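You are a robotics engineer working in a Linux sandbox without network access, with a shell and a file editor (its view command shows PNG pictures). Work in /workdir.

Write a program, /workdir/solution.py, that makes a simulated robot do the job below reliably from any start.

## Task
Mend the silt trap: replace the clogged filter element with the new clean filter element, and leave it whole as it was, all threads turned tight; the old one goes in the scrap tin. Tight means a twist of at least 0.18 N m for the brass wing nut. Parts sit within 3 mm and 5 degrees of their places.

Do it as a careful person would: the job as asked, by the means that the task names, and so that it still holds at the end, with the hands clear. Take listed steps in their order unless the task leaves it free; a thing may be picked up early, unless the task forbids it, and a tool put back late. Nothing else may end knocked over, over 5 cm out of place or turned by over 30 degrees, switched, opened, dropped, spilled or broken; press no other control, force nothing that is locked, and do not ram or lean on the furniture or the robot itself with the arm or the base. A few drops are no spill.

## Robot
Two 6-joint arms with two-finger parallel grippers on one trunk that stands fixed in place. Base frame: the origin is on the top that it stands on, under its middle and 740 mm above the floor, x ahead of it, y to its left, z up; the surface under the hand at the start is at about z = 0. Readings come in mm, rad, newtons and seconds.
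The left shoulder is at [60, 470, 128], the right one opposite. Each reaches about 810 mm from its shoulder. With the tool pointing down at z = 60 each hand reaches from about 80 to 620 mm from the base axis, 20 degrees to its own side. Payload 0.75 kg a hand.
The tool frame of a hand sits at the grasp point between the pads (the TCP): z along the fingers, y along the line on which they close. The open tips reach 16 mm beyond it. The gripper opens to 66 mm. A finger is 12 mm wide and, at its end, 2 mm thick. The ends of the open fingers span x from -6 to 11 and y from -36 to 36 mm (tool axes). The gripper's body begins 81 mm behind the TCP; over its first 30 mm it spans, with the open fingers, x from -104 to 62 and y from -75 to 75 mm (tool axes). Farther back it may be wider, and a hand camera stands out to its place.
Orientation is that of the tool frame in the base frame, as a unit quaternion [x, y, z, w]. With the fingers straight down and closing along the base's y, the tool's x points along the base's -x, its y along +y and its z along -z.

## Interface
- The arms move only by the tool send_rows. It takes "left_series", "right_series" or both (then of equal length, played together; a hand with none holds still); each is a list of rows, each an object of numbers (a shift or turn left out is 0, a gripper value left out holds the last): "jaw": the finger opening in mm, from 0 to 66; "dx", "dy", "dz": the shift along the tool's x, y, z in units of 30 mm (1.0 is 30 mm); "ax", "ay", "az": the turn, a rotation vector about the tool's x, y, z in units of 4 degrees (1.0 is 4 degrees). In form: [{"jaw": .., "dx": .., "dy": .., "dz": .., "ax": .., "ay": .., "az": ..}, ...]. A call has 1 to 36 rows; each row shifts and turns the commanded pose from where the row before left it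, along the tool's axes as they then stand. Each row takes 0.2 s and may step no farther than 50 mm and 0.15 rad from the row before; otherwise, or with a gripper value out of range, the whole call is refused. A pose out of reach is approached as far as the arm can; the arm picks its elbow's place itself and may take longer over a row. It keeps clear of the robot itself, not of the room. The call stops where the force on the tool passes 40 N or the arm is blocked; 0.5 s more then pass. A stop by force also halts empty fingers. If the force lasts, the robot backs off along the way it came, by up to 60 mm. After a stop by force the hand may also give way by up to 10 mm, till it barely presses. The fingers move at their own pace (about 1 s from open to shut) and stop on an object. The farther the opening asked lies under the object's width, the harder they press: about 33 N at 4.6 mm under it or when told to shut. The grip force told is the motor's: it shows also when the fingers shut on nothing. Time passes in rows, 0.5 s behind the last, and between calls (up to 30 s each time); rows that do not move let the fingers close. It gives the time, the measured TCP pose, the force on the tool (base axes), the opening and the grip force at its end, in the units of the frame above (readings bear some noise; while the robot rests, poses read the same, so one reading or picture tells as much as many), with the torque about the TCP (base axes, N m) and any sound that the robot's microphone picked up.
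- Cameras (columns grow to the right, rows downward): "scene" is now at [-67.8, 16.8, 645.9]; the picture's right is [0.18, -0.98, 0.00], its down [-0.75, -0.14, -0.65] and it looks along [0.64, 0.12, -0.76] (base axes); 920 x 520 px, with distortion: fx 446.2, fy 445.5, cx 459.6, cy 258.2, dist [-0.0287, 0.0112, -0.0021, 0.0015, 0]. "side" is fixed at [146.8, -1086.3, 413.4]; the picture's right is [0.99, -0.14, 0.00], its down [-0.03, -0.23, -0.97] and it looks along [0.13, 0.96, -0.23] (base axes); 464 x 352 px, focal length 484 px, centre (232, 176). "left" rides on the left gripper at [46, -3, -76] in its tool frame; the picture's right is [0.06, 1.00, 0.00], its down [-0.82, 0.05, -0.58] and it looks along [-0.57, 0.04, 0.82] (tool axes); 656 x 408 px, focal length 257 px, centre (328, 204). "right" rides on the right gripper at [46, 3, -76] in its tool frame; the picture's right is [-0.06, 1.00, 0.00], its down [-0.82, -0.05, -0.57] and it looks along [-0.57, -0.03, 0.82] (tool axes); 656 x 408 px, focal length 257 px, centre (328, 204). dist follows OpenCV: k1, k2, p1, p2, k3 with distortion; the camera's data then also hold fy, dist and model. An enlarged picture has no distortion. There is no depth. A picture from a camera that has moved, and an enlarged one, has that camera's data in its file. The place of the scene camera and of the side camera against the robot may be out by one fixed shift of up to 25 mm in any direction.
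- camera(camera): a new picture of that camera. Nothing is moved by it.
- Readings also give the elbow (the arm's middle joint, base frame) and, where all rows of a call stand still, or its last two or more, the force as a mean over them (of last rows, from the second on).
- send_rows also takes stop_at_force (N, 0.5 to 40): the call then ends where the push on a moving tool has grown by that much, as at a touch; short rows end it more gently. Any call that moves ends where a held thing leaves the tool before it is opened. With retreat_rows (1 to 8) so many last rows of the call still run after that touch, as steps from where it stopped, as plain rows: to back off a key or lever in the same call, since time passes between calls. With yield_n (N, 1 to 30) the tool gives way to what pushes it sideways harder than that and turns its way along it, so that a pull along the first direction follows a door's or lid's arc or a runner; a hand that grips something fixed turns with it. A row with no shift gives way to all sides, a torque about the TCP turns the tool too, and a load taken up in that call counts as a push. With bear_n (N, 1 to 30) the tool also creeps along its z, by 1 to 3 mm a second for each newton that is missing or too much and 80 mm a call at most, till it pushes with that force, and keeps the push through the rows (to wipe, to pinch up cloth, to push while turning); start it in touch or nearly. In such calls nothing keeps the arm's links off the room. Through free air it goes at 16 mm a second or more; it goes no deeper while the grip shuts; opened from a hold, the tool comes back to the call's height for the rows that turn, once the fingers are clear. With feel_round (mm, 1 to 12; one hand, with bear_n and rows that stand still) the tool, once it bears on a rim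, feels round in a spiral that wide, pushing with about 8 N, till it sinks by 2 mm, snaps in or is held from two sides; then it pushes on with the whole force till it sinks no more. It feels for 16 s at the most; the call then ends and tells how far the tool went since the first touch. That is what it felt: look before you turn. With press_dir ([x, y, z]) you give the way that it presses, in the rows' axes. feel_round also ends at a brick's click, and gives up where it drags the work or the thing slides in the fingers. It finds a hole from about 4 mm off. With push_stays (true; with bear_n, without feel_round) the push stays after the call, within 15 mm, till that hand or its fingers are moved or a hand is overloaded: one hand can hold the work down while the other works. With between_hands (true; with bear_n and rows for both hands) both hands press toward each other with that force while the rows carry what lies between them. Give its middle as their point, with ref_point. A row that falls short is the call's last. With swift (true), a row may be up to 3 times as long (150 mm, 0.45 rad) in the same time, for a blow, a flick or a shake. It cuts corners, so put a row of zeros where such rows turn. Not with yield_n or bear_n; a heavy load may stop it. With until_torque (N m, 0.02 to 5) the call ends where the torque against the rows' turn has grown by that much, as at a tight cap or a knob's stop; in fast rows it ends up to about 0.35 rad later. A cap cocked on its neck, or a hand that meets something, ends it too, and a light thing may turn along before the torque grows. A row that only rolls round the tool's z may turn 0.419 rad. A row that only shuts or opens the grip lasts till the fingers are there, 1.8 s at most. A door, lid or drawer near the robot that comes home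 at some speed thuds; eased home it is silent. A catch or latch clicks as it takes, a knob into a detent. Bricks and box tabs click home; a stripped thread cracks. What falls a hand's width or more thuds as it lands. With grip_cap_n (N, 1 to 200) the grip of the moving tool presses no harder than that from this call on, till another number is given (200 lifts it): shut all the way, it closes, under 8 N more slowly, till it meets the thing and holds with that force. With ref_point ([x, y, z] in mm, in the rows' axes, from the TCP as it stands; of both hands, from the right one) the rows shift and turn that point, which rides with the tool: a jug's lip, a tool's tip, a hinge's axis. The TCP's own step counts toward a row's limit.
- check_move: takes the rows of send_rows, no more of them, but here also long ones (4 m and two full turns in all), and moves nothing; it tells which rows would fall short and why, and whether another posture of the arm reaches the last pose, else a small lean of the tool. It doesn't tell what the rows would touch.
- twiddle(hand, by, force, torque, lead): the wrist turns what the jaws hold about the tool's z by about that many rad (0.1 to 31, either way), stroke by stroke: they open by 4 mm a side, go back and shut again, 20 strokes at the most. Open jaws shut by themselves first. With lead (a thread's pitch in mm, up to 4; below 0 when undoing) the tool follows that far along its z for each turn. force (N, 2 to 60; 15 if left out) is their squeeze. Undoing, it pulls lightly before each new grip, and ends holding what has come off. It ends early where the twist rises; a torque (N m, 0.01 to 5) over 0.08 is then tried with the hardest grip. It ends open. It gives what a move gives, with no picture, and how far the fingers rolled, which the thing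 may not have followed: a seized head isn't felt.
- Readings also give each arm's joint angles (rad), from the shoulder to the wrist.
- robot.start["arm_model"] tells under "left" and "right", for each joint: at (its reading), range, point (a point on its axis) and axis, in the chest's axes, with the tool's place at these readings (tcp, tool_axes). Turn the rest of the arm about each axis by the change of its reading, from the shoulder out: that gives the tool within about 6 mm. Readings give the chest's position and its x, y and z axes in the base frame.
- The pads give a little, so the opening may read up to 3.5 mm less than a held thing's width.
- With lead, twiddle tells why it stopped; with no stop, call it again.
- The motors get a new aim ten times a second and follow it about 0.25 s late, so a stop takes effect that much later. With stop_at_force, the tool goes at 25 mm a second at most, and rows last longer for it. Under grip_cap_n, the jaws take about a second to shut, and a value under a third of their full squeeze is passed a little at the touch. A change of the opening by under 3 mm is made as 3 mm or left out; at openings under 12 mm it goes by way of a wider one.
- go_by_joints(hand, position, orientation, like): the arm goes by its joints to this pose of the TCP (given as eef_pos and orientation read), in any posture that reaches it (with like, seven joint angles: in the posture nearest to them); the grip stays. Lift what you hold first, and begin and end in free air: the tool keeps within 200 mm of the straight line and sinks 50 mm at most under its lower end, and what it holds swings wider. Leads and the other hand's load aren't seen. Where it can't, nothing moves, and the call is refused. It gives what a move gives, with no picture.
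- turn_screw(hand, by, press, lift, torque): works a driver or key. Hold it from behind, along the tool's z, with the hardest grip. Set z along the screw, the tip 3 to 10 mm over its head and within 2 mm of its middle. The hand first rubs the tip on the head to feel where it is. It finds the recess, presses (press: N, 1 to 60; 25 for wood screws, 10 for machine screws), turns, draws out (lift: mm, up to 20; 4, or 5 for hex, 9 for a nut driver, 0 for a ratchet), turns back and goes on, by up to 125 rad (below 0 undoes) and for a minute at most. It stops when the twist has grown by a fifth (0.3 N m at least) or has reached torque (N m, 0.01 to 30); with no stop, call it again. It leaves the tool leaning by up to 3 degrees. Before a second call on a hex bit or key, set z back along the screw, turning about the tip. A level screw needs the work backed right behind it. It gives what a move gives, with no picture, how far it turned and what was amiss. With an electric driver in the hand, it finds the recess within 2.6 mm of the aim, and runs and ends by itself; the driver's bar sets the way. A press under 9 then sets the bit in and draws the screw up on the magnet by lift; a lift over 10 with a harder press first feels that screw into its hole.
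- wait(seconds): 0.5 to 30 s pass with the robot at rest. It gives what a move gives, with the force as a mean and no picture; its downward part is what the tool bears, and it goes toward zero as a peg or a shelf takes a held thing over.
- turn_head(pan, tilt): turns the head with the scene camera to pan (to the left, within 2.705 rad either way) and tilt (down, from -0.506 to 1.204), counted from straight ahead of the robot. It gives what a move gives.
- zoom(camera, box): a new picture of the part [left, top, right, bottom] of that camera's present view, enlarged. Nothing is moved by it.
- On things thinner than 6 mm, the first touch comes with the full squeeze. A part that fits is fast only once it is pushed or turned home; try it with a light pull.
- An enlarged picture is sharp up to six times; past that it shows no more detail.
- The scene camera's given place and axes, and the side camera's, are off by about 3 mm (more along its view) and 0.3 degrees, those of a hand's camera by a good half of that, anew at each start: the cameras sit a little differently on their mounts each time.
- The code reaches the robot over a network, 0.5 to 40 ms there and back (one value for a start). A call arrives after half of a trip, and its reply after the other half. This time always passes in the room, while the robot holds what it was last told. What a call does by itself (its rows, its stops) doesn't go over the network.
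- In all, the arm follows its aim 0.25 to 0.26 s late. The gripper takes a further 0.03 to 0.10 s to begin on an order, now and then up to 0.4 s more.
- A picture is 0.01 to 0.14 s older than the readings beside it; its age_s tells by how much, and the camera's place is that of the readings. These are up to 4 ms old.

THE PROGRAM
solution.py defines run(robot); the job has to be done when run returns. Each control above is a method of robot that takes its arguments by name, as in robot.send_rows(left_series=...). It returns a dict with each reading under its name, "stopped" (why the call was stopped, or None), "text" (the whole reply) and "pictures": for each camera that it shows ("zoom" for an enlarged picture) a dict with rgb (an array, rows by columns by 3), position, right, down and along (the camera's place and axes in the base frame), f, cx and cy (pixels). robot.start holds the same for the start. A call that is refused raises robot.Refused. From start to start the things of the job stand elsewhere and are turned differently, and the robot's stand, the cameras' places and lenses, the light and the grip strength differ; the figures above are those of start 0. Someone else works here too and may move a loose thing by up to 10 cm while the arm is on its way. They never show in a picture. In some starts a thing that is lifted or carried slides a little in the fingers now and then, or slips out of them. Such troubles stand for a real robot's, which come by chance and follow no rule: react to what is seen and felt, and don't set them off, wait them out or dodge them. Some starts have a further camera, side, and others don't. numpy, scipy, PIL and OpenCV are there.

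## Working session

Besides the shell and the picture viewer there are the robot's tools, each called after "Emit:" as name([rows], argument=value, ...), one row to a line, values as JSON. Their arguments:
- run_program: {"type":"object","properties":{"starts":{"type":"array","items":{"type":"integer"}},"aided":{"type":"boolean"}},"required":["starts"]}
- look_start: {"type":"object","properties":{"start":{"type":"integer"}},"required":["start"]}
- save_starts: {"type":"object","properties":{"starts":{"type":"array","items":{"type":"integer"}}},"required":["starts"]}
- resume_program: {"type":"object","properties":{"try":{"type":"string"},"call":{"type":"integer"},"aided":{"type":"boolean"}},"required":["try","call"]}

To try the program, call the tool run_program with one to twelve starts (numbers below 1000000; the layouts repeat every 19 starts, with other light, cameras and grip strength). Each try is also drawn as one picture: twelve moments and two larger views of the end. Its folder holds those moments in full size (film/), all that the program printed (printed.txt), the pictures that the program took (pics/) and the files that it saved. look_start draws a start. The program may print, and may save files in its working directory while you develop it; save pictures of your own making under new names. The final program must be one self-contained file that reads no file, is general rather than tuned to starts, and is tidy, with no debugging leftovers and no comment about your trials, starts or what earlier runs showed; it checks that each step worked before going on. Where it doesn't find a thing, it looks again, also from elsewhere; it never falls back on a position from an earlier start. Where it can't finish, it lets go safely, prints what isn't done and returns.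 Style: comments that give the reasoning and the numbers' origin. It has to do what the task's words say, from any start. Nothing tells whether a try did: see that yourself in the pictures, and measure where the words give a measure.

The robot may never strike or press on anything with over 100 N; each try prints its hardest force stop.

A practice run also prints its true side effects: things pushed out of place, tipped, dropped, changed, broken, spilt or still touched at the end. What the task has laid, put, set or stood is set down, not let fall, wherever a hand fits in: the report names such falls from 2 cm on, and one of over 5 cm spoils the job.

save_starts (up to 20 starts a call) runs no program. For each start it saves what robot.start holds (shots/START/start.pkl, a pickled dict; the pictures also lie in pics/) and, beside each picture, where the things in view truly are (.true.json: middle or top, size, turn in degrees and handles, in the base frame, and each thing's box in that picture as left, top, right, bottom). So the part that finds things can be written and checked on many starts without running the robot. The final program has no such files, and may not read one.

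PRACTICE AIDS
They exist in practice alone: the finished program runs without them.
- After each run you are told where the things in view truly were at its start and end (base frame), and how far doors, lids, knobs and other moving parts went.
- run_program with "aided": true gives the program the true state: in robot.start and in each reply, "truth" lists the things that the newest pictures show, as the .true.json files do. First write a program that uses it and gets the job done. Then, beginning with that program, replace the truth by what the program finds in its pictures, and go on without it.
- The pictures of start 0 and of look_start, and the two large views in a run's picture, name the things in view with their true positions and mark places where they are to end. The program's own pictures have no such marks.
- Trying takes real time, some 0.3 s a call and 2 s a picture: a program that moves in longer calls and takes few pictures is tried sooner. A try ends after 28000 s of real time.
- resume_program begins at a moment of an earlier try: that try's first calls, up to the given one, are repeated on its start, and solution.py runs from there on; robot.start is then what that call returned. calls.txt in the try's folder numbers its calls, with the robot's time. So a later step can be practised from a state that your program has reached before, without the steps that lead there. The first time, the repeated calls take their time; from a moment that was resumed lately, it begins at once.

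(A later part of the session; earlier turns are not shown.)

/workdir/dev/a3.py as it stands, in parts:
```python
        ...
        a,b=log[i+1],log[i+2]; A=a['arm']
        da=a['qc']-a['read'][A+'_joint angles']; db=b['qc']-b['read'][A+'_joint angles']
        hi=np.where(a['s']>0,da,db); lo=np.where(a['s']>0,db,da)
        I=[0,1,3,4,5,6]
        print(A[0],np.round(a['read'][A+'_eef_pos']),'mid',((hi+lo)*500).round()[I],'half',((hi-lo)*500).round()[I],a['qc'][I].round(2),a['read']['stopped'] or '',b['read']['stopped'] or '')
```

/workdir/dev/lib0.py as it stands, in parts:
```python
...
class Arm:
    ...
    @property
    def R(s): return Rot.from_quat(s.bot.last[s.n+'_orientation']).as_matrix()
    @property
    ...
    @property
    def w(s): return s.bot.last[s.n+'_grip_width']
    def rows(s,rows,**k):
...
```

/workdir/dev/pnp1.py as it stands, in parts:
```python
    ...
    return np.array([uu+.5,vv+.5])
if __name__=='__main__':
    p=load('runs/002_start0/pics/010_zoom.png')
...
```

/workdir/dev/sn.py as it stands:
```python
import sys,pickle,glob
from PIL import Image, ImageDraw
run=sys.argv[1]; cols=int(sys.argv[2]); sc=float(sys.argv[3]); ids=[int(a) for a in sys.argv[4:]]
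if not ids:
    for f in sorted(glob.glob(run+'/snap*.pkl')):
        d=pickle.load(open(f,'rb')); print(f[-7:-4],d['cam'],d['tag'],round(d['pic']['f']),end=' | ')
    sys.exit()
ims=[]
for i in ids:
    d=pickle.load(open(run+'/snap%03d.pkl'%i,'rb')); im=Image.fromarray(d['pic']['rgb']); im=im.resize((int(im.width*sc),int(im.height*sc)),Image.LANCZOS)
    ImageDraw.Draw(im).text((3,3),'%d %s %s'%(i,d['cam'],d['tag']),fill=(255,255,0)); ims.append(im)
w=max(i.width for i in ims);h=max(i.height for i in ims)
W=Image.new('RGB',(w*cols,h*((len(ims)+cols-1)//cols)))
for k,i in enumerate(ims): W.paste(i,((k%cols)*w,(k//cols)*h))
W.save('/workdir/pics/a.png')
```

Emit:
resume_program(try="runs/016_start0", call=831, aided=true)

```text
start 0: the program ran to its end; ended at 1102 s after 34 calls; force stops 0; side effects: sf nut is still touched; picture: runs/017_start0/film.png
truly, at the start (base frame, mm): clean filter element middle [197.0, 343.0, 38.0], turned -175.0 degrees; silt trap bowl middle [285.0, 30.0, 90.0], turned -90.0 degrees; brass wing nut middle [285.0, 30.0, 141.0], turned -90.0 degrees; scrap tin top [320.0, -160.0, 13.0], turned -90.0 degrees; silt trap head middle [285.0, 30.0, 80.0], turned -90.0 degrees; scrap tin middle [320.0, -160.0, 24.0], turned -90.0 degrees; silt trap board middle [340.0, 50.0, 5.0], turned -90.0 degrees; silt trap leaflet middle [680.0, 80.0, 133.0], turned -85.0 degrees
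truly, at the end (base frame, mm): silt trap bowl middle [286.0, 31.0, 90.0], turned -91.0 degrees; brass wing nut middle [286.0, 30.0, 141.0], turned -175.0 degrees; clogged filter element middle [401.0, 329.0, 38.0], turned -90.0 degrees; scrap tin top [320.0, -160.0, 13.0], turned -90.0 degrees; silt trap head middle [286.0, 30.0, 80.0], turned -91.0 degrees; silt trap board middle [340.0, 50.0, 5.0], turned -90.0 degrees; scrap tin middle [320.0, -160.0, 24.0], turned -90.0 degrees; silt trap leaflet middle [680.0, 80.0, 133.0], turned -85.0 degrees
 []
qc -2.241 q -2.185 lag -0.056 Tz 0.82 w 28.1 [-1.54, 1.64, 0.93] 3.9 ([286.0, 30.0, 141.0], -141.0, 0) ([286.0, 30.0, 80.0], -90.0, 0) []
qc -2.281 q -2.231 lag -0.050 Tz 0.81 w 28.1 [-1.99, 1.21, 0.38] 9.4 ([286.0, 30.0, 141.0], -143.0, 0) ([286.0, 30.0, 80.0], -90.0, 0) []
qc -2.321 q -2.258 lag -0.063 Tz 0.93 w 28.1 [-2.07, 1.51, 0.47] 9.9 ([286.0, 30.0, 141.0], -144.0, 0) ([286.0, 30.0, 80.0], -90.0, 0) []
qc -2.361 q -2.295 lag -0.066 Tz 0.95 w 28.1 [-2.41, 1.7, 0.46] 9.8 ([286.0, 30.0, 141.0], -146.0, 0) ([286.0, 30.0, 80.0], -90.0, 0) []
qc -2.401 q -2.337 lag -0.064 Tz 1.00 w 28.1 [-2.22, 1.77, 0.25] 10.4 ([286.0, 30.0, 141.0], -149.0, 0) ([286.0, 30.0, 80.0], -90.0, 0) []
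qc -2.441 q -2.368 lag -0.073 Tz 1.03 w 28.1 [0.73, -3.79, 4.06] 9.9 ([286.0, 30.0, 141.0], -150.0, 0) ([286.0, 30.0, 80.0], -90.0, 0) []
qc -2.481 q -2.407 lag -0.074 Tz 1.11 w 28.1 [0.43, -3.38, 3.55] 10.3 ([286.0, 30.0, 141.0], -153.0, 0) ([286.0, 30.0, 80.0], -90.0, 0) []
qc -2.521 q -2.447 lag -0.074 Tz 1.14 w 28.1 [-2.41, 1.16, 0.64] 10.5 ([286.0, 30.0, 141.0], -155.0, 0) ([286.0, 30.0, 80.0], -90.0, 0) []
qc -2.561 q -2.480 lag -0.081 Tz 1.22 w 28.4 [0.49, -3.83, 3.9] 11.0 ([286.0, 30.0, 141.0], -157.0, 0) ([286.0, 30.0, 80.0], -90.0, 0) []
qc -2.601 q -2.520 lag -0.081 Tz 1.23 w 28.4 [0.52, -4.09, 3.91] 10.6 ([286.0, 30.0, 141.0], -159.0, 0) ([286.0, 30.0, 80.0], -90.0, 0) []
qc -2.641 q -2.553 lag -0.088 Tz 1.33 w 28.4 [1.69, -5.42, 5.15] 11.0 ([286.0, 30.0, 141.0], -161.0, 0) ([286.0, 30.0, 80.0], -90.0, 0) []
qc -2.681 q -2.592 lag -0.089 Tz 1.32 w 28.4 [-0.68, -1.05, 1.39] 11.3 ([286.0, 30.0, 141.0], -163.0, 0) ([286.0, 30.0, 80.0], -90.0, 0) []
qc -2.721 q -2.630 lag -0.091 Tz 1.36 w 28.6 [0.51, -4.52, 4.07] 11.8 ([286.0, 30.0, 141.0], -165.0, 0) ([286.0, 30.0, 80.0], -90.0, 0) []
qc -2.761 q -2.663 lag -0.098 Tz 1.43 w 28.6 [2.23, -6.25, 5.43] 11.4 ([286.0, 30.0, 141.0], -167.0, 0) ([286.0, 30.0, 80.0], -91.0, 0) []
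qc -2.801 q -2.700 lag -0.101 Tz 1.46 w 28.6 [-5.07, 7.33, 0.41] 11.8 ([286.0, 30.0, 141.0], -169.0, 0) ([286.0, 30.0, 80.0], -91.0, 0) []
qc -2.841 q -2.740 lag -0.101 Tz 1.51 w 28.6 [-1.25, -0.97, 1.99] 11.9 ([286.0, 30.0, 141.0], -171.0, 0) ([286.0, 30.0, 80.0], -91.0, 0) []
qc -2.881 q -2.773 lag -0.108 Tz 1.56 w 28.9 [2.31, -6.63, 5.75] 12.2 ([286.0, 30.0, 141.0], -173.0, 0) ([286.0, 30.0, 80.0], -91.0, 0) []
qc -2.921 q -2.812 lag -0.109 Tz 1.61 w 28.9 [-5.5, 8.37, 0.04] 12.5 ([286.0, 30.0, 141.0], -175.0, 0) ([286.0, 30.0, 80.0], -91.0, 0) []
```

```bash
cd /workdir && head -18 runs/017_start0/printed.txt | cut -c1-150; grep -o "\[\]$\|\['.*" runs/017_start0/printed.txt | sort | uniq -c
```

```text
qc -1.601 q -1.587 lag -0.014 Tz 0.13 w 27.0 [3.2, -7.94, 4.67] 0.1 ([286.0, 30.0, 141.0], -108.0, 0) ([286.0, 30.0, 80.0], -90.0, 0) []
qc -1.641 q -1.623 lag -0.018 Tz 0.25 w 27.0 [3.59, -7.24, 5.71] 1.1 ([286.0, 30.0, 141.0], -110.0, 0) ([286.0, 30.0, 80.0], -90.0, 0) []
qc -1.681 q -1.662 lag -0.019 Tz 0.30 w 27.0 [3.41, -7.43, 5.58] 1.6 ([286.0, 30.0, 141.0], -112.0, 0) ([286.0, 30.0, 80.0], -90.0, 0) []
qc -1.721 q -1.698 lag -0.023 Tz 0.30 w 27.3 [3.02, -7.22, 5.27] 1.4 ([286.0, 30.0, 141.0], -114.0, 0) ([286.0, 30.0, 80.0], -90.0, 0) []
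qc -1.761 q -1.738 lag -0.023 Tz 0.34 w 27.3 [-2.84, 4.8, 0.82] 2.3 ([286.0, 30.0, 141.0], -116.0, 0) ([286.0, 30.0, 80.0], -90.0, 0) []
qc -1.801 q -1.775 lag -0.026 Tz 0.37 w 27.3 [3.72, -7.12, 5.29] 2.1 ([286.0, 30.0, 141.0], -118.0, 0) ([286.0, 30.0, 80.0], -90.0, 0) []
qc -1.841 q -1.810 lag -0.031 Tz 0.39 w 27.3 [3.47, -7.52, 5.54] 1.8 ([286.0, 30.0, 141.0], -120.0, 0) ([286.0, 30.0, 80.0], -90.0, 0) []
qc -1.881 q -1.850 lag -0.031 Tz 0.43 w 27.3 [3.06, -7.51, 5.27] 2.3 ([286.0, 30.0, 141.0], -122.0, 0) ([286.0, 30.0, 80.0], -90.0, 0) []
qc -1.921 q -1.890 lag -0.031 Tz 0.47 w 27.3 [1.66, -5.4, 4.36] 2.4 ([286.0, 30.0, 141.0], -125.0, 0) ([286.0, 30.0, 80.0], -90.0, 0) []
qc -1.961 q -1.929 lag -0.032 Tz 0.46 w 27.5 [-6.35, 10.66, -1.57] 2.8 ([286.0, 30.0, 141.0], -127.0, 0) ([286.0, 30.0, 80.0], -90.0, 0) []
qc -2.001 q -1.962 lag -0.039 Tz 0.54 w 27.5 [2.97, -6.88, 5.25] 3.4 ([286.0, 30.0, 141.0], -128.0, 0) ([286.0, 30.0, 80.0], -90.0, 0) []
qc -2.041 q -2.002 lag -0.039 Tz 0.58 w 27.8 [2.77, -7.41, 5.44] 3.3 ([286.0, 30.0, 141.0], -131.0, 0) ([286.0, 30.0, 80.0], -90.0, 0) []
qc -2.081 q -2.039 lag -0.042 Tz 0.64 w 27.8 [-1.3, 0.92, 0.66] 3.5 ([286.0, 30.0, 141.0], -132.0, 0) ([286.0, 30.0, 80.0], -90.0, 0) []
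qc -2.121 q -2.072 lag -0.049 Tz 0.67 w 27.8 [-1.88, 1.79, 0.92] 4.0 ([286.0, 30.0, 141.0], -134.0, 0) ([286.0, 30.0, 80.0], -90.0, 0) []
qc -2.161 q -2.112 lag -0.049 Tz 0.71 w 27.8 [0.26, -2.01, 3.46] 3.9 ([286.0, 30.0, 141.0], -136.0, 0) ([286.0, 30.0, 80.0], -90.0, 0) []
qc -2.201 q -2.149 lag -0.052 Tz 0.77 w 27.8 [-1.63, 1.26, 0.73] 3.6 ([286.0, 30.0, 141.0], -139.0, 0) ([286.0, 30.0, 80.0], -90.0, 0) []
qc -2.241 q -2.185 lag -0.056 Tz 0.82 w 28.1 [-1.54, 1.64, 0.93] 3.9 ([286.0, 30.0, 141.0], -141.0, 0) ([286.0, 30.0, 80.0], -90.0, 0) []
qc -2.281 q -2.231 lag -0.050 Tz 0.81 w 28.1 [-1.99, 1.21, 0.38] 9.4 ([286.0, 30.0, 141.0], -143.0, 0) ([286.0, 30.0, 80.0], -90.0, 0) []
     34 []
```

View /workdir/pics/a.png

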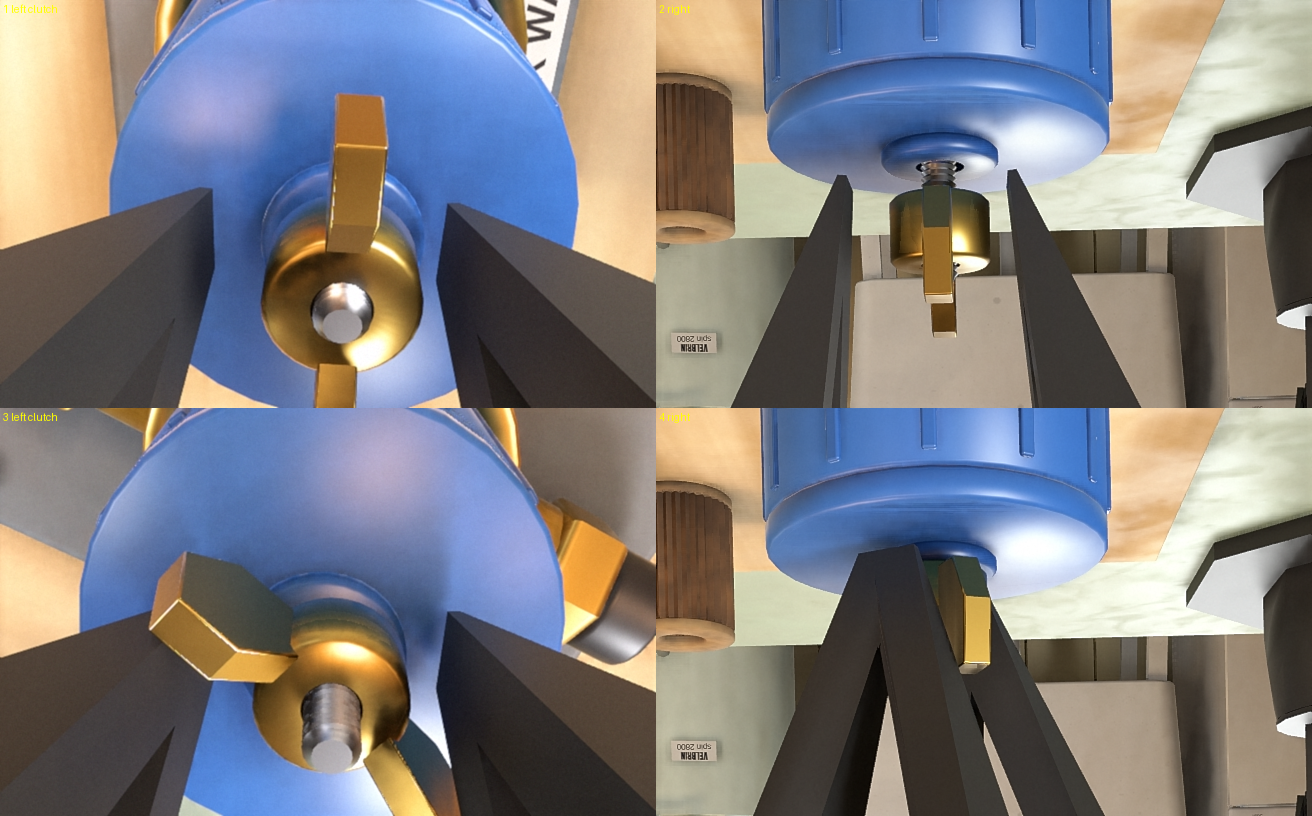

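```bash
cd /workdir && cat dev/e3.py | head -50; python3 dev/sn.py runs/005_start2 4 0.5 1 2 3 4 5 6 7 8 9 10 11 12 13 14 15 16
```

```text
def run(robot):
    b=Bot(robot)
    T=np.array([t['centre'] for t in robot.start['truth'] if t['name']=='silt trap head'][0])*[1,1,0]
    main,other=(b.L,b.Rr) if T[1]>0 else (b.Rr,b.L)
    log=[]
    st={}
    def gbj(A,p,R):
        b.last=robot.go_by_joints(hand=A.n,position=list(map(float,p)),orientation=Rot.from_matrix(R).as_quat().tolist())
        st[A.n]=ik(robot.start['arm_model'][A.n],np.array(p,float),R,A.q)
    def to(A,q,n=None,rest=0):
        m=robot.start['arm_model'][A.n]; q0=st[A.n]
        n=n or int(max(1,np.abs(q-q0).max()/0.05+1))
        rows=[row_between(fk(m,q0+(q-q0)*i/n),fk(m,q0+(q-q0)*(i+1)/n)) for i in range(n)]+[{}]*rest
        while rows: A.rows(rows[:36]); rows=rows[36:]
        st[A.n]=q.copy()
    def wiggle(A,pics=False):
        q0=st[A.n].copy(); d=np.array([.015,.035,0,-.03,.015,-.02,.015])
        for s in (-1,1,-1):
            to(A,q0+np.array([0,-.02,0,0,0,0,0])+s*d,4,1)
            log.append(dict(arm=A.n,s=s*np.sign(d),qc=st[A.n].copy(),read={k:v for k,v in b.last.items() if k!='pictures'}))
            if pics and len(log)%3!=1:
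                p=b.snap(A.n,'zoom',box=[328-164,0,328+164,204])
        to(A,q0,2)
    def go(A,p,R):
        to(A,ik(robot.start['arm_model'][A.n],np.array(p,float),R,st[A.n]))
    so=1 if other.n=='left' else -1
    gbj(other,[250,so*330,250],down()); wiggle(other)
    for p in ([200,so*300,150],[380,so*230,130],[330,so*250,200],[250,so*330,250]):
        go(other,p,down()); wiggle(other)
    gbj(main,T+[0,0,225],down()); wiggle(main,True); b.snap(main.n,'full')
    for d,rv in (([0,0,200],[0,0,0]),([-15,0,215],[0,0,.5]),([-15,0,215],[0,0,-.5]),([-40,0,210],[0,-.1,0]),([0,-so*90,200],[so*.45,0,0]),([60,0,200],[0,.55,0]),([0,0,220],[0,0,3.0*so])):
        R=Rot.from_rotvec(rv).as_matrix()@down()
        if abs(rv[2])>2:
            q=ik(robot.start['arm_model'][main.n],T+d,down(),st[main.n]); q[6]-=np.pi; to(main,q)
        else: go(main,T+d,R)
        wiggle(main,True)
    pickle.dump(log,open('log.pkl','wb'))
```

View /workdir/pics/a.png

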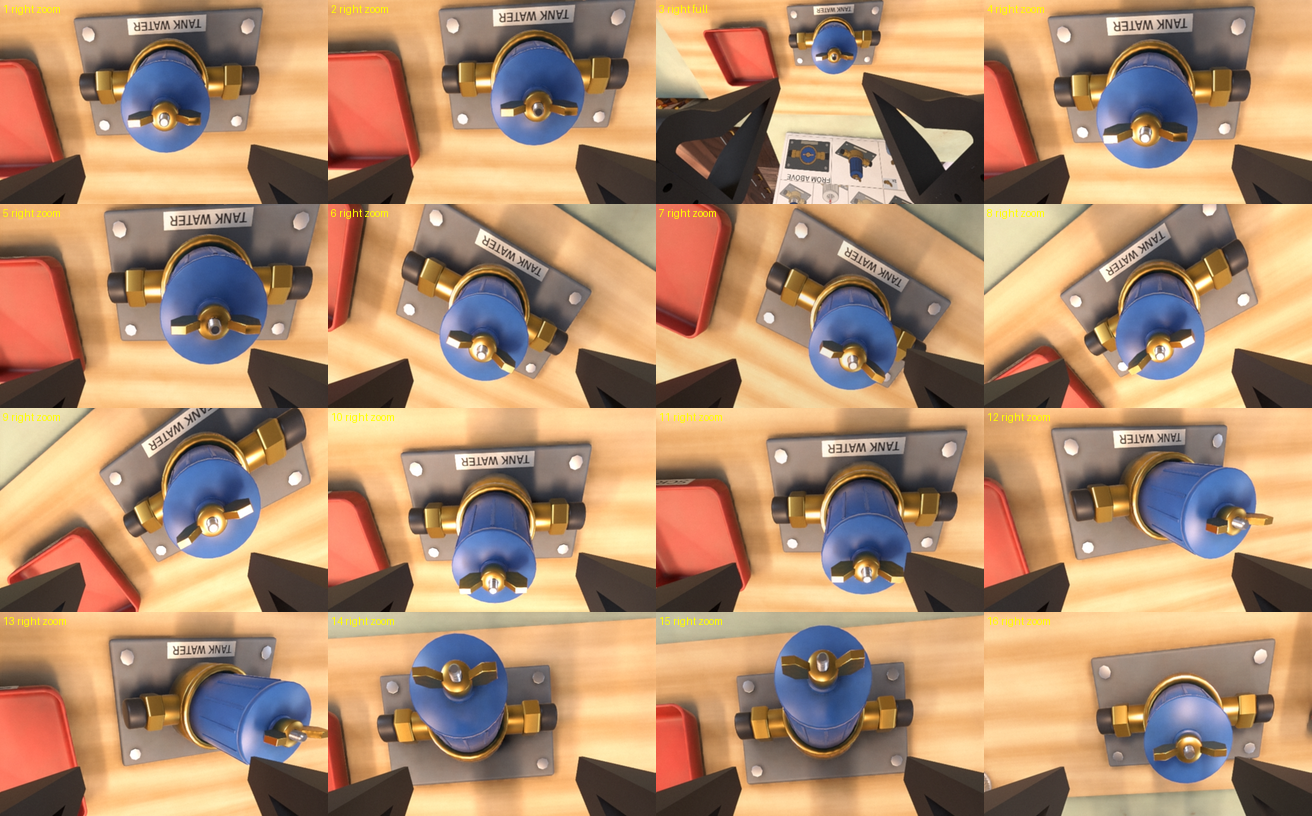

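```bash
cd /workdir && cat > dev/vis.py <<'EOF'
import numpy as np, cv2, pickle, glob, json
from scipy.spatial.transform import Rotation as Rot
from scipy.optimize import least_squares
np.set_printoptions(suppress=True,precision=2,linewidth=200)
def rot(v): return cv2.Rodrigues(np.asarray(v,float))[0]
def rotvec(R): return Rot.from_matrix(R).as_rotvec()
def pose(R=np.eye(3),p=(0,0,0)):
    T=np.eye(4); T[:3,:3]=R; T[:3,3]=p; return T
def twist(x): return pose(rot(x[3:6]),x[:3])
def inv(T): return pose(T[:3,:3].T,-T[:3,:3].T@T[:3,3])
def down(yaw=0.0): return rot([0,0,yaw])@np.diag([-1.,1,-1])
def apply(T,P): return np.asarray(P,float)@T[:3,:3].T+T[:3,3]
def unit(v): return v/np.maximum(np.linalg.norm(v,axis=-1,keepdims=True),1e-9)
class View:
    def __init__(s,p):
        s.rgb=p['rgb']; s.f=p['f']; s.c=np.array([p['cx'],p['cy']]); 
        s.T=pose(Rot.from_matrix(np.c_[p['right'],p['down'],p['along']]).as_matrix(),p['position'])
        lab=cv2.cvtColor(s.rgb.astype(np.float32)/255,cv2.COLOR_RGB2Lab)*np.float32([.7,1,1])
        s.lab=cv2.GaussianBlur(lab,(0,0),.8)
    def pix(s,P): return s.c+s.f*P[...,:2]/P[...,2:]
    def at(s,uv):
        uv=(uv-.5).astype(np.float32); sh=uv.shape[:-1]; uv=uv.reshape(sh[0],-1,2)
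        return cv2.remap(s.lab,uv[...,0],uv[...,1],cv2.INTER_LINEAR,borderMode=cv2.BORDER_REPLICATE).reshape(*sh,3)
    def edges(s,P,D,reach):
        uv=s.pix(P); t=unit(s.pix(P+.05*D)-uv); n=t[:,::-1]*[1,-1]
        k=np.arange(-reach-1,reach+1.01,.5)
        prof=sum(s.at(uv[:,None]+k[:,None]*n[:,None]+a*t[:,None]) for a in(-1.5,0,1.5))/3
        g=np.linalg.norm(prof[:,2:]-prof[:,:-2],axis=2); k=k[1:-1]
        peak=(g[:,1:-1]>=g[:,2:])&(g[:,1:-1]>g[:,:-2])
        sc=peak*g[:,1:-1]/(g[:,1:-1]+4)*np.exp(-.5*(k[1:-1]/(.7*reach))**2)
        i=sc.argmax(1)+1; r=np.arange(len(P)); a,b,c=g[r,i-1],g[r,i],g[r,i+1]
        d=k[i]+.25*(a-c)/np.minimum(a-2*b+c,-1e-6)
        H,W=s.rgb.shape[:2]; ok=(uv>2).all(1)&(uv<[W-2,H-2]).all(1)&(sc.max(1)>0)
        return uv+np.where(ok,d,0)[:,None]*n,n,ok*np.clip((b-1)/3,0,1)
def seg(a,b,n=None,m=0):
    a,b=np.array(a,float),np.array(b,float); n=n or max(2,int(np.linalg.norm(b-a)/3))
    return np.c_[a+(b-a)*(m+(1-2*m)*(np.arange(n)[:,None]+.5)/n),np.tile(unit(b-a),(n,1))]
def ring(r,z,n=None,c=(0,0)):
    n=n or int(12+1.8*r); a=(np.arange(n)+.5)*2*np.pi/n; co,si=np.cos(a),np.sin(a)
    return np.c_[c[0]+r*co,c[1]+r*si,z+0*a,-si,co,0*a]
def limbs(r,z0,z1,eye,n=None):
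    a=np.arctan2(eye[1],eye[0]); b=np.arccos(min(1,r/np.hypot(*eye[:2])))
    return np.vstack([seg([r*np.cos(t),r*np.sin(t),z0],[r*np.cos(t),r*np.sin(t),z1],n) for t in(a-b,a+b)])
def incyl(P,r,z0,z1): return (np.hypot(P[...,0],P[...,1])<r)&(P[...,2]>z0)&(P[...,2]<z1)
def rays(P,eye):
    return P[:,None]+unit(eye-P)[:,None]*np.r_[np.arange(1,20,1.),np.arange(20,260,2.5)][:,None]
def draw(v,pts,out=None,sc=2):
    im=cv2.resize(v.rgb,None,fx=sc,fy=sc,interpolation=cv2.INTER_CUBIC).copy()
    for uv,col in pts:
        for u in uv: cv2.circle(im,(int(u[0]*sc*16-8),int(u[1]*sc*16-8)),20,col,-1,cv2.LINE_AA,4)
    if out: cv2.imwrite(out,im[...,::-1])
    return im
def load(f):
    d=pickle.load(open(f,'rb')); v=View(d['pic']); v.d=d; v.name=f
    if d['cam'] in('left','right'):
        r=d['read']; n=d['cam']
        v.tool=pose(Rot.from_quat(r[n+'_orientation']).as_matrix(),r[n+'_eef_pos']); v.w=r[n+'_grip_width']; v.q=np.array(r[n+'_joint angles'])[[0,1,3,4,5,6]]
    return v
EOF
cat > dev/g1.py <<'EOF'
from vis import *
for f in ['005_start0/snap004','005_start0/snap012','005_start2/snap004','005_start1/snap004','005_start4/snap004']:
    v=load('/workdir/runs/%s.pkl'%f); X=inv(v.tool)@v.T; print(X[:3,3],X[:3,:3].T.round(4).tolist(),v.f,v.c)
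v=load('/workdir/runs/005_start0/snap004.pkl')
cv2.imwrite('/workdir/pics/a.png',cv2.resize(v.rgb,None,fx=2,fy=2,interpolation=cv2.INTER_CUBIC)[...,::-1])
import pickle
for s in range(19):
    st=pickle.load(open('/workdir/shots/%d/start.pkl'%s,'rb'))
    print(s,[ (k,round(p['f'],1),round(p['cx'],1),round(p['cy'],1)) for k,p in st['pictures'].items()])
EOF
cd dev && python3 g1.py
```

```text
[ 46.21  -2.67 -75.69] [[0.061, 0.9981, 0.0002], [-0.8165, 0.05, -0.5752], [-0.5741, 0.0349, 0.818]] 514.2 [328. 408.]
[ 46.48  -2.28 -75.62] [[0.0616, 0.9981, 0.0], [-0.8162, 0.0504, -0.5756], [-0.5745, 0.0355, 0.8177]] 514.2 [328. 408.]
[ 46.05   2.82 -76.57] [[-0.0589, 0.9983, -0.0], [-0.8165, -0.0482, -0.5754], [-0.5744, -0.0339, 0.8179]] 514.2 [328. 408.]
[ 46.41  -2.87 -75.8 ] [[0.0583, 0.9983, 0.0005], [-0.8173, 0.048, -0.5741], [-0.5732, 0.0331, 0.8188]] 514.2 [328. 408.]
[ 47.01   2.48 -76.58] [[-0.0593, 0.9982, -0.0004], [-0.8178, -0.0488, -0.5735], [-0.5725, -0.0337, 0.8192]] 514.2 [328. 408.]
0 [('scene', 446.2, 459.6, 258.2), ('right', 257.1, 328.0, 204.0), ('left', 257.1, 328.0, 204.0), ('side', 483.6, 232.0, 176.0)]
1 [('scene', 368.9, 459.6, 258.2), ('right', 257.1, 328.0, 204.0), ('left', 257.1, 328.0, 204.0), ('side', 483.6, 232.0, 176.0)]
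2 [('scene', 391.6, 459.6, 258.2), ('right', 257.1, 328.0, 204.0), ('left', 257.1, 328.0, 204.0), ('side', 439.6, 232.0, 176.0)]
3 [('scene', 428.1, 459.6, 258.2), ('right', 257.1, 328.0, 204.0), ('left', 257.1, 328.0, 204.0), ('side', 436.9, 232.0, 176.0)]
4 [('scene', 451.5, 459.6, 258.2), ('right', 257.1, 328.0, 204.0), ('left', 257.1, 328.0, 204.0), ('side', 474.1, 232.0, 176.0)]
5 [('scene', 363.2, 459.6, 258.2), ('right', 257.1, 328.0, 204.0), ('left', 257.1, 328.0, 204.0), ('side', 483.6, 232.0, 176.0)]
6 [('scene', 435.8, 459.6, 258.2), ('right', 257.1, 328.0, 204.0), ('left', 257.1, 328.0, 204.0), ('side', 371.2, 232.0, 176.0)]
7 [('scene', 389.1, 459.6, 258.2), ('right', 257.1, 328.0, 204.0), ('left', 257.1, 328.0, 204.0), ('side', 446.5, 232.0, 176.0)]
8 [('scene', 413.8, 459.6, 258.2), ('right', 257.1, 328.0, 204.0), ('left', 257.1, 328.0, 204.0), ('side', 467.8, 232.0, 176.0)]
9 [('scene', 450.7, 459.6, 258.2), ('right', 257.1, 328.0, 204.0), ('left', 257.1, 328.0, 204.0), ('side', 478.0, 232.0, 176.0)]
10 [('scene', 383.9, 459.6, 258.2), ('right', 257.1, 328.0, 204.0), ('left', 257.1, 328.0, 204.0), ('side', 483.6, 232.0, 176.0)]
11 [('scene', 386.5, 459.6, 258.2), ('right', 257.1, 328.0, 204.0), ('left', 257.1, 328.0, 204.0), ('side', 478.7, 232.0, 176.0)]
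12 [('scene', 358.2, 459.6, 258.2), ('right', 257.1, 328.0, 204.0), ('left', 257.1, 328.0, 204.0), ('side', 483.6, 232.0, 176.0)]
13 [('scene', 410.4, 459.6, 258.2), ('right', 257.1, 328.0, 204.0), ('left', 257.1, 328.0, 204.0), ('side', 374.9, 232.0, 176.0)]
14 [('scene', 441.8, 459.6, 258.2), ('right', 257.1, 328.0, 204.0), ('left', 257.1, 328.0, 204.0), ('side', 483.6, 232.0, 176.0)]
15 [('scene', 396.0, 459.6, 258.2), ('right', 257.1, 328.0, 204.0), ('left', 257.1, 328.0, 204.0), ('side', 483.6, 232.0, 176.0)]
16 [('scene', 350.8, 459.6, 258.2), ('right', 257.1, 328.0, 204.0), ('left', 257.1, 328.0, 204.0), ('side', 452.1, 232.0, 176.0)]
17 [('scene', 410.6, 459.6, 258.2), ('right', 257.1, 328.0, 204.0), ('left', 257.1, 328.0, 204.0), ('side', 483.6, 232.0, 176.0)]
18 [('scene', 400.3, 459.6, 258.2), ('right', 257.1, 328.0, 204.0), ('left', 257.1, 328.0, 204.0), ('side', 483.6, 232.0, 176.0)]
```

View /workdir/pics/a.png

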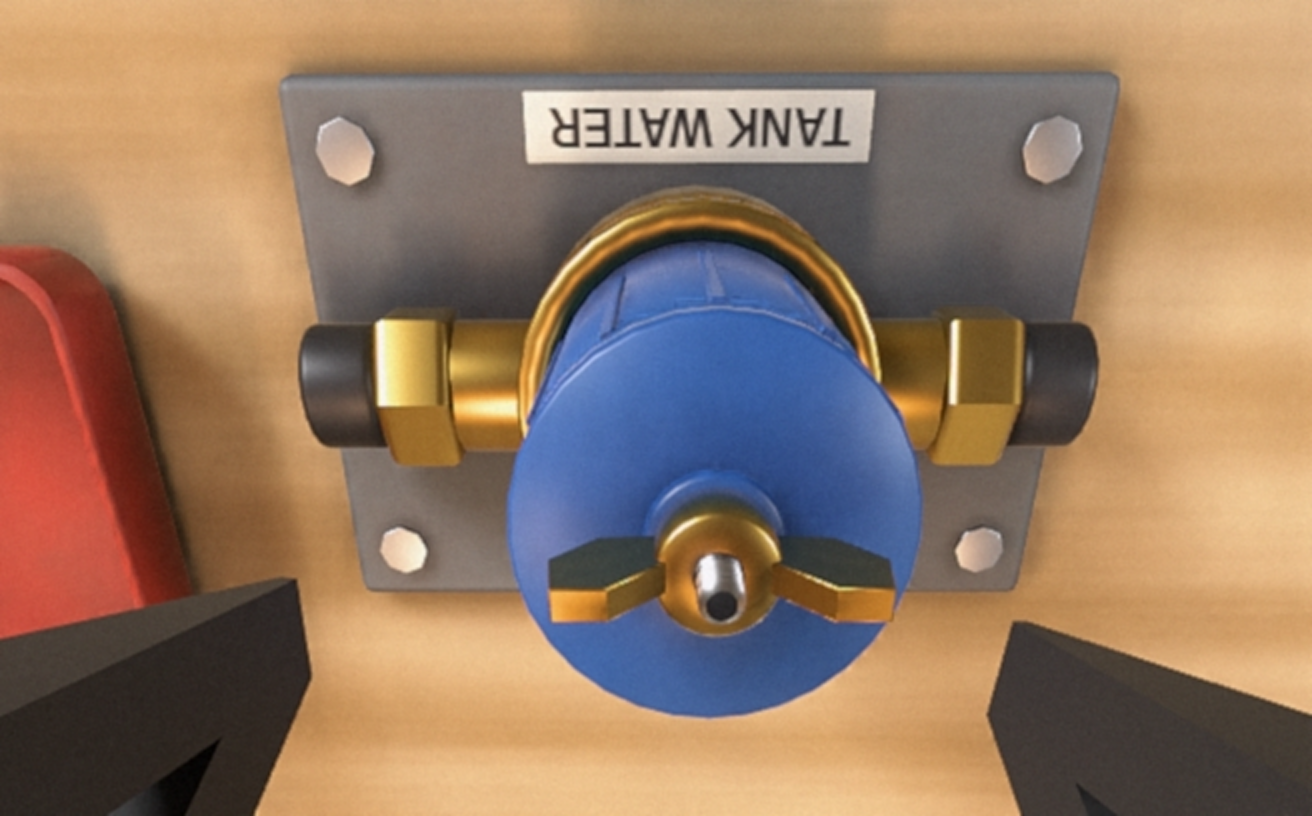

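```bash
cd /workdir && cat >> dev/vis.py <<'EOF'
def response(v,spread):
    g=cv2.GaussianBlur(v.lab,(0,0),max(.5,spread/3)); gx=cv2.Sobel(g,-1,1,0,ksize=3)/8; gy=cv2.Sobel(g,-1,0,1,ksize=3)/8
    xx,xy,yy=(gx*gx).sum(2),(gx*gy).sum(2),(gy*gy).sum(2); out=[]; k=cv2.getStructuringElement(cv2.MORPH_ELLIPSE,(2*spread+1,)*2)
    for a in np.arange(12)*np.pi/12:
        c,s=np.cos(a),np.sin(a); n=np.maximum(c*c*xx+2*c*s*xy+s*s*yy,0); e=np.sqrt(xx+yy)
        r=((n/(xx+yy+1e-6))**6*e/(e+1.5)).astype(np.float32)
        out.append(cv2.GaussianBlur(cv2.dilate(r,k),(0,0),spread/2+.3))
    return np.array(out)
def scores(v,F,Ts,resp):
    P=np.einsum('mij,nj->mni',Ts[:,:3,:3],F[:,:3])+Ts[:,None,:3,3]; D=np.einsum('mij,nj->mni',Ts[:,:3,:3],F[:,3:6])
    uv=v.pix(P); t=D[...,:2]*P[...,2:]-P[...,:2]*D[...,2:]
    k=np.rint(np.arctan2(-t[...,0],t[...,1])*12/np.pi).astype(int)%12; H,W=resp.shape[1:]
    u,w=uv[...,0].astype(int),uv[...,1].astype(int); ok=(u>=0)&(u<W)&(w>=0)&(w<H)
    return np.where(ok,resp[k,w.clip(0,H-1),u.clip(0,W-1)],.2).mean(1)
EOF
cat > dev/g2.py <<'EOF'
from vis import *
import itertools,time
g0=dict(pz=16.5,lx0=-52,lx1=-39,ly=36,lz=17.2,bx=42,by=72,br=5.8,bz=18,tr=28.3,tz=126,wr=28.3,cr=35,cz=56,hz=142.,hr=8.3)
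def feats(g,eye):
    F=[]
    c=[(-55,-85),(-55,85),(55,85),(55,-85)]
    for i in range(4): F.append(seg([*c[i],g['pz']],[*c[(i+1)%4],g['pz']],30,.04))
    c=[(g['lx0'],-g['ly']),(g['lx0'],g['ly']),(g['lx1'],g['ly']),(g['lx1'],-g['ly'])]
    for i in range(4): F.append(seg([*c[i],g['lz']],[*c[(i+1)%4],g['lz']],[16,5][i%2],.05))
    for a in(-1,1):
        for b in(-1,1): F.append(ring(g['br'],g['bz'],12,(a*g['bx'],b*g['by'])))
    F.append(ring(g['tr'],g['tz'],72)); F.append(limbs(g['wr'],62,120,eye,10))
    return np.vstack(F)
def hidden(P,eye,tool):
    Q=rays(P,eye)
    h=incyl(Q,34,17,57)|incyl(Q,27.5,57,125)|((abs(Q[...,0])<13)&(abs(Q[...,1])<86)&(Q[...,2]>20)&(Q[...,2]<46))|((abs(Q[...,0])<3)&(abs(Q[...,1])<22)&(Q[...,2]>131)&(Q[...,2]<151))|incyl(Q,9,128,143)
    Q=apply(inv(tool),Q); d=14-Q[...,2]
    h|=(d>-3)&(d<90)&(abs(Q[...,0])<7+.45*d)&(abs(Q[...,1])>31)&(abs(Q[...,1])<38+.5*d)
    return h.any(1)
def visible(v,g,C):
    eye=C[:3,3]; F=feats(g,eye); return ~hidden(F[:,:3],eye,C@inv(v.T)@v.tool)
def track(v,g,C,reaches):
    for reach in reaches:
        m=visible(v,g,C); F=feats(g,C[:3,3])[m]; T=inv(C); P=apply(T,F[:,:3]); uv,n,w=v.edges(P,F[:,3:]@T[:3,:3].T,reach)
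        r=least_squares(lambda x:((v.pix(apply(twist(x),P))-uv)*n).sum(1)*w,np.zeros(6),loss='cauchy',f_scale=reach/6,x_scale=[1,1,1,.01,.01,.01])
        C=inv(twist(r.x)@T)
    return C,(m,uv,n,w),r
def coarse(v,g,C):
    F=feats(g,C[:3,3])[visible(v,g,C)][::2]; T=inv(C); resp=response(v,4); mid=apply(T,[0,0,60]); Ts=[]
    sh=np.array([[a,b,0] for a in np.arange(-30,31,2.5) for b in np.arange(-30,31,2.5)])
    for yaw in np.radians(np.arange(-7.5,7.6,2.5)):
        for dz in(-14,-7,0,7,14):
            A=T@pose(rot([0,0,yaw])); A[:3,3]+=unit(mid)*dz; A=np.repeat(A[None],len(sh),0); A[:,:3,3]+=sh; Ts.append(A)
    Ts=np.vstack(Ts); s=scores(v,F,Ts,resp); return inv(Ts[s.argmax()]),s.max()
if __name__=='__main__':
    V=[]
    for st,y in((0,30),(1,30),(2,-70),(4,-70),(8,-20),(15,30)):
        for i in(1,2,4,5,6,7,8,9,10,11,12,13,14,15):
            v=load('/workdir/runs/005_start%d/snap%03d.pkl'%(st,i)); v.W=pose(p=[285,y,0]); v.st=st; t=time.time()
            C,s=coarse(v,g0,inv(v.W)@v.T); v.C,(m,uv,n,w),r=track(v,g0,C,(8,6,4,3))
            good=((abs(r.fun)<1)&(w>.5)).mean(); Tt=v.W@v.C@inv(v.T)@v.tool
            print(st,i,'%.2f %.2f %.1fs'%(s,good,time.time()-t),Tt[:3,3]-v.tool[:3,3],np.degrees(rotvec(Tt[:3,:3]@v.tool[:3,:3].T)))
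            V.append((v.name,v.W,v.C,good))
    pickle.dump(V,open('V.pkl','wb'))
EOF
cd dev && python3 g2.py
```

```text
0 1 0.71 0.52 1.2s [ 1.14  3.82 -0.7 ] [-0.17  0.11 -3.78]
0 2 0.69 0.55 1.0s [ 2.61  2.73 -7.52] [-0.47  0.79 -3.84]
0 4 0.70 0.57 1.1s [ 1.17 -0.48 -0.79] [ 1.02  0.15 -3.74]
0 5 0.68 0.57 0.9s [ 2.12  2.36 -6.83] [-0.42  0.74 -3.78]
0 6 0.71 0.55 1.1s [ 2.97  3.05 -6.87] [-0.48  0.54 -3.81]
0 7 0.66 0.43 0.9s [ 1.13  3.43 -0.66] [-0.06  0.21 -3.78]
0 8 0.69 0.53 1.1s [ 0.69 -0.56 -0.5 ] [ 1.   -0.1  -3.67]
0 9 0.70 0.57 1.0s [ 2.41  2.72 -0.5 ] [ 0.1   0.64 -3.74]
0 10 0.69 0.56 0.9s [ 1.4  -0.83 -1.07] [ 1.33 -0.12 -3.66]
0 11 0.68 0.53 1.1s [ 2.53  3.55 -0.79] [ 0.28  0.39 -3.74]
0 12 0.69 0.54 0.9s [ 1.97 -3.12 -6.44] [ 0.91 -0.8  -3.78]
0 13 0.68 0.54 1.0s [ 2.4  -1.8  -6.62] [ 0.33 -0.59 -3.81]
0 14 0.67 0.64 0.7s [-3.15  0.1  -5.89] [-0.21 -0.62 -3.58]
0 15 0.67 0.73 0.7s [-2.62  0.04 -5.13] [-0.45 -0.23 -3.44]
1 1 0.69 0.54 1.1s [2.  6.1 1.4] [-0.38  0.88 -5.35]
1 2 0.68 0.56 1.0s [3.88 4.21 1.14] [-0.12  1.74 -5.27]
1 4 0.67 0.50 0.9s [0.88 5.25 0.68] [-0.25  0.53 -5.27]
1 5 0.65 0.53 1.1s [2.18 1.06 1.38] [ 0.5   1.23 -5.11]
1 6 0.67 0.53 0.9s [-1.74  4.45 -0.34] [ 0.29  0.02 -5.23]
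1 7 0.63 0.46 1.1s [2.46 5.14 1.39] [-0.07  1.46 -5.21]
1 8 0.69 0.53 1.0s [3.07 1.75 1.06] [ 0.44  1.1  -5.17]
1 9 0.68 0.56 1.1s [3.28 0.29 1.34] [-0.18  1.19 -5.14]
1 10 0.67 0.57 1.0s [2.89 3.73 0.52] [ 0.85  0.99 -5.09]
1 11 0.68 0.55 1.1s [ 5.96  1.62 -5.12] [ 1.86  2.11 -4.92]
1 12 0.69 0.61 0.9s [ 3.75  1.15 -4.17] [-0.02 -0.8  -4.53]
1 13 0.67 0.53 1.0s [ 4.15  2.43 -3.98] [-0.78 -0.51 -4.53]
1 14 0.60 0.56 0.7s [-0.7   0.57 -4.36] [-1.14 -0.26 -4.85]
1 15 0.56 0.70 0.7s [ 1.17  1.56 -2.64] [-1.97  0.74 -4.87]
2 1 0.57 0.60 1.0s [ 4.58 -9.94 -3.35] [-2.27  0.44  0.96]
2 2 0.58 0.48 1.0s [  2.67 -10.32   3.21] [-2.48  0.01  0.85]
2 4 0.57 0.58 1.0s [ 5.41 -9.78 -3.89] [-2.08  0.77  1.07]
2 5 0.54 0.40 1.0s [  3.29 -13.79   2.69] [-1.42  0.11  0.98]
2 6 0.59 0.60 1.0s [  5.87 -10.22  -3.04] [-2.2   0.38  1.02]
2 7 0.61 0.56 0.9s [  5.4  -10.37   3.6 ] [-2.63  0.4   0.94]
2 8 0.57 0.53 1.0s [  6.96 -10.26  -4.2 ] [-1.86  0.84  1.09]
2 9 0.52 0.47 0.9s [ 4.34 -8.98 -3.43] [-1.89  0.13 -0.  ]
2 10 0.58 0.57 0.9s [ 4.76 -9.64  3.28] [-2.73 -0.26  0.86]
2 11 0.58 0.60 0.8s [ 4.9  -9.92  3.25] [-2.58 -0.17  0.83]
2 12 0.67 0.60 0.9s [ 0.43 -5.35 -6.07] [-2.77  1.05  2.34]
2 13 0.65 0.51 0.8s [ 1.84 -7.78 -4.48] [-1.99  0.73  2.85]
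2 14 0.60 0.59 0.7s [ -1.09 -10.98  -4.4 ] [-1.96 -0.49  1.58]
2 15 0.56 0.60 0.8s [-0.64 -9.26 -3.66] [-1.82 -0.33  1.63]
4 1 0.71 0.55 1.0s [ 1.24 -2.01  4.2 ] [-0.67  1.49 -2.33]
4 2 0.67 0.56 1.0s [ 0.7  -0.14  4.32] [-0.99  1.22 -2.38]
4 4 0.69 0.58 1.2s [ 0.78 -4.01  4.08] [-0.18  1.32 -2.36]
4 5 0.63 0.50 1.0s [-1.58 -5.54  3.41] [ 0.31  0.57 -2.33]
4 6 0.72 0.59 1.0s [ 1.45 -5.78  4.2 ] [-0.08  1.46 -2.3 ]
4 7 0.68 0.57 1.0s [ 1.4  -4.73  3.63] [-0.21  1.38 -2.38]
4 8 0.71 0.56 1.1s [ 1.07 -2.63  4.04] [-0.31  1.34 -2.35]
4 9 0.64 0.50 1.0s [ 1.09 -3.45  3.72] [-0.07  1.23 -2.33]
4 10 0.68 0.58 1.1s [ 0.7  -3.64  3.24] [-0.38  1.21 -2.48]
4 11 0.69 0.59 0.9s [ 0.37 -3.69  3.18] [-0.26  1.14 -2.51]
4 12 0.66 0.58 1.1s [-3.17 -3.45  2.22] [ 0.14  1.37 -2.09]
4 13 0.67 0.46 0.9s [-0.4  -2.16 -2.15] [ 0.34  1.54 -2.16]
4 14 0.63 0.64 0.8s [ 1.09 -4.87  0.64] [-0.28  0.66 -1.55]
4 15 0.64 0.65 0.7s [ 1.07 -1.63  0.77] [-2.08  0.59 -1.52]
8 1 0.61 0.56 1.1s [0.06 8.4  2.57] [ 1.39 -1.5  -0.6 ]
8 2 0.58 0.42 1.0s [3.4  7.94 2.04] [ 1.41 -0.74 -0.68]
8 4 0.59 0.58 0.9s [ 0.84  7.74 -4.16] [ 0.81 -1.21 -0.48]
8 5 0.60 0.50 1.2s [ 1.32  8.09 -4.68] [ 0.61 -1.17 -0.61]
8 6 0.60 0.51 1.0s [-0.67  8.72  2.59] [ 1.45 -1.55 -0.54]
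8 7 0.61 0.47 1.0s [4.48 9.4  2.88] [ 1.16 -0.27 -0.37]
8 8 0.63 0.58 1.0s [0.09 6.42 2.5 ] [ 1.71 -1.36 -0.47]
8 9 0.58 0.53 1.2s [ 1.91  7.07 -5.13] [ 0.71 -0.98 -0.57]
8 10 0.62 0.52 1.0s [-0.62  9.36  2.98] [ 1.42 -1.4  -0.25]
8 11 0.63 0.52 1.0s [ 2.44  8.   -1.43] [ 1.29 -0.82 -0.2 ]
8 12 0.67 0.54 1.0s [1.31 4.41 2.98] [ 0.89 -1.49 -0.85]
8 13 0.65 0.51 1.1s [ 3.6  11.54 -1.07] [-1.11 -0.85 -0.71]
8 14 0.58 0.48 0.8s [-2.01  9.49 -7.4 ] [-0.41 -1.58  0.04]
8 15 0.62 0.61 0.8s [-3.07  8.21 -6.33] [-0.05 -2.55 -1.44]
15 1 0.67 0.58 1.0s [ 1.03  3.93 -5.84] [ 0.4  -0.09 -2.54]
15 2 0.66 0.52 1.1s [-0.35  2.13  0.93] [ 1.29 -0.25 -2.51]
15 4 0.66 0.60 0.9s [ 1.34  3.92 -5.46] [ 0.34 -0.03 -2.61]
15 5 0.67 0.48 1.0s [0.26 1.68 1.19] [ 1.51 -0.23 -2.56]
15 6 0.69 0.53 1.0s [ 2.53  5.3  -6.88] [-0.13  0.4  -2.68]
15 7 0.59 0.41 1.0s [-1.77  3.65  0.34] [ 0.77 -0.62 -2.7 ]
15 8 0.65 0.47 1.1s [0.4  1.85 0.41] [ 1.57 -0.61 -2.45]
15 9 0.70 0.55 0.9s [0.49 2.64 1.08] [ 1.34 -0.37 -2.49]
15 10 0.67 0.54 1.0s [1.22 3.87 0.5 ] [ 1.14 -0.29 -2.62]
15 11 0.68 0.49 0.8s [0.85 4.21 0.87] [ 1.08 -0.2  -2.63]
15 12 0.68 0.55 0.9s [ 0.14  1.65 -6.42] [ 1.22 -0.82 -2.72]
15 13 0.65 0.56 0.9s [ 0.43  1.69 -6.42] [ 0.93 -0.63 -2.66]
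15 14 0.69 0.61 0.7s [-1.28  1.82 -3.88] [ 0.85 -0.59 -2.38]
15 15 0.63 0.70 0.8s [-1.66  1.25 -3.36] [ 0.86 -0.58 -2.38]
```

```bash
cd /workdir/dev && cat > g3.py <<'EOF'
from g2 import *
V=pickle.load(open('V.pkl','rb')); ims=[]
for k in (2,3,10,12):
    name,W,C,good=V[k]; v=load(name); F=feats(g0,C[:3,3])[visible(v,g0,C)]
    ims.append(draw(v,[(v.pix(apply(inv(C),F[:,:3])),(0,255,0))],sc=1.25))
cv2.imwrite('/workdir/pics/a.png',np.vstack([np.hstack(ims[:2]),np.hstack(ims[2:])])[...,::-1])
EOF
python3 g3.py
```

```text
(no output)
```

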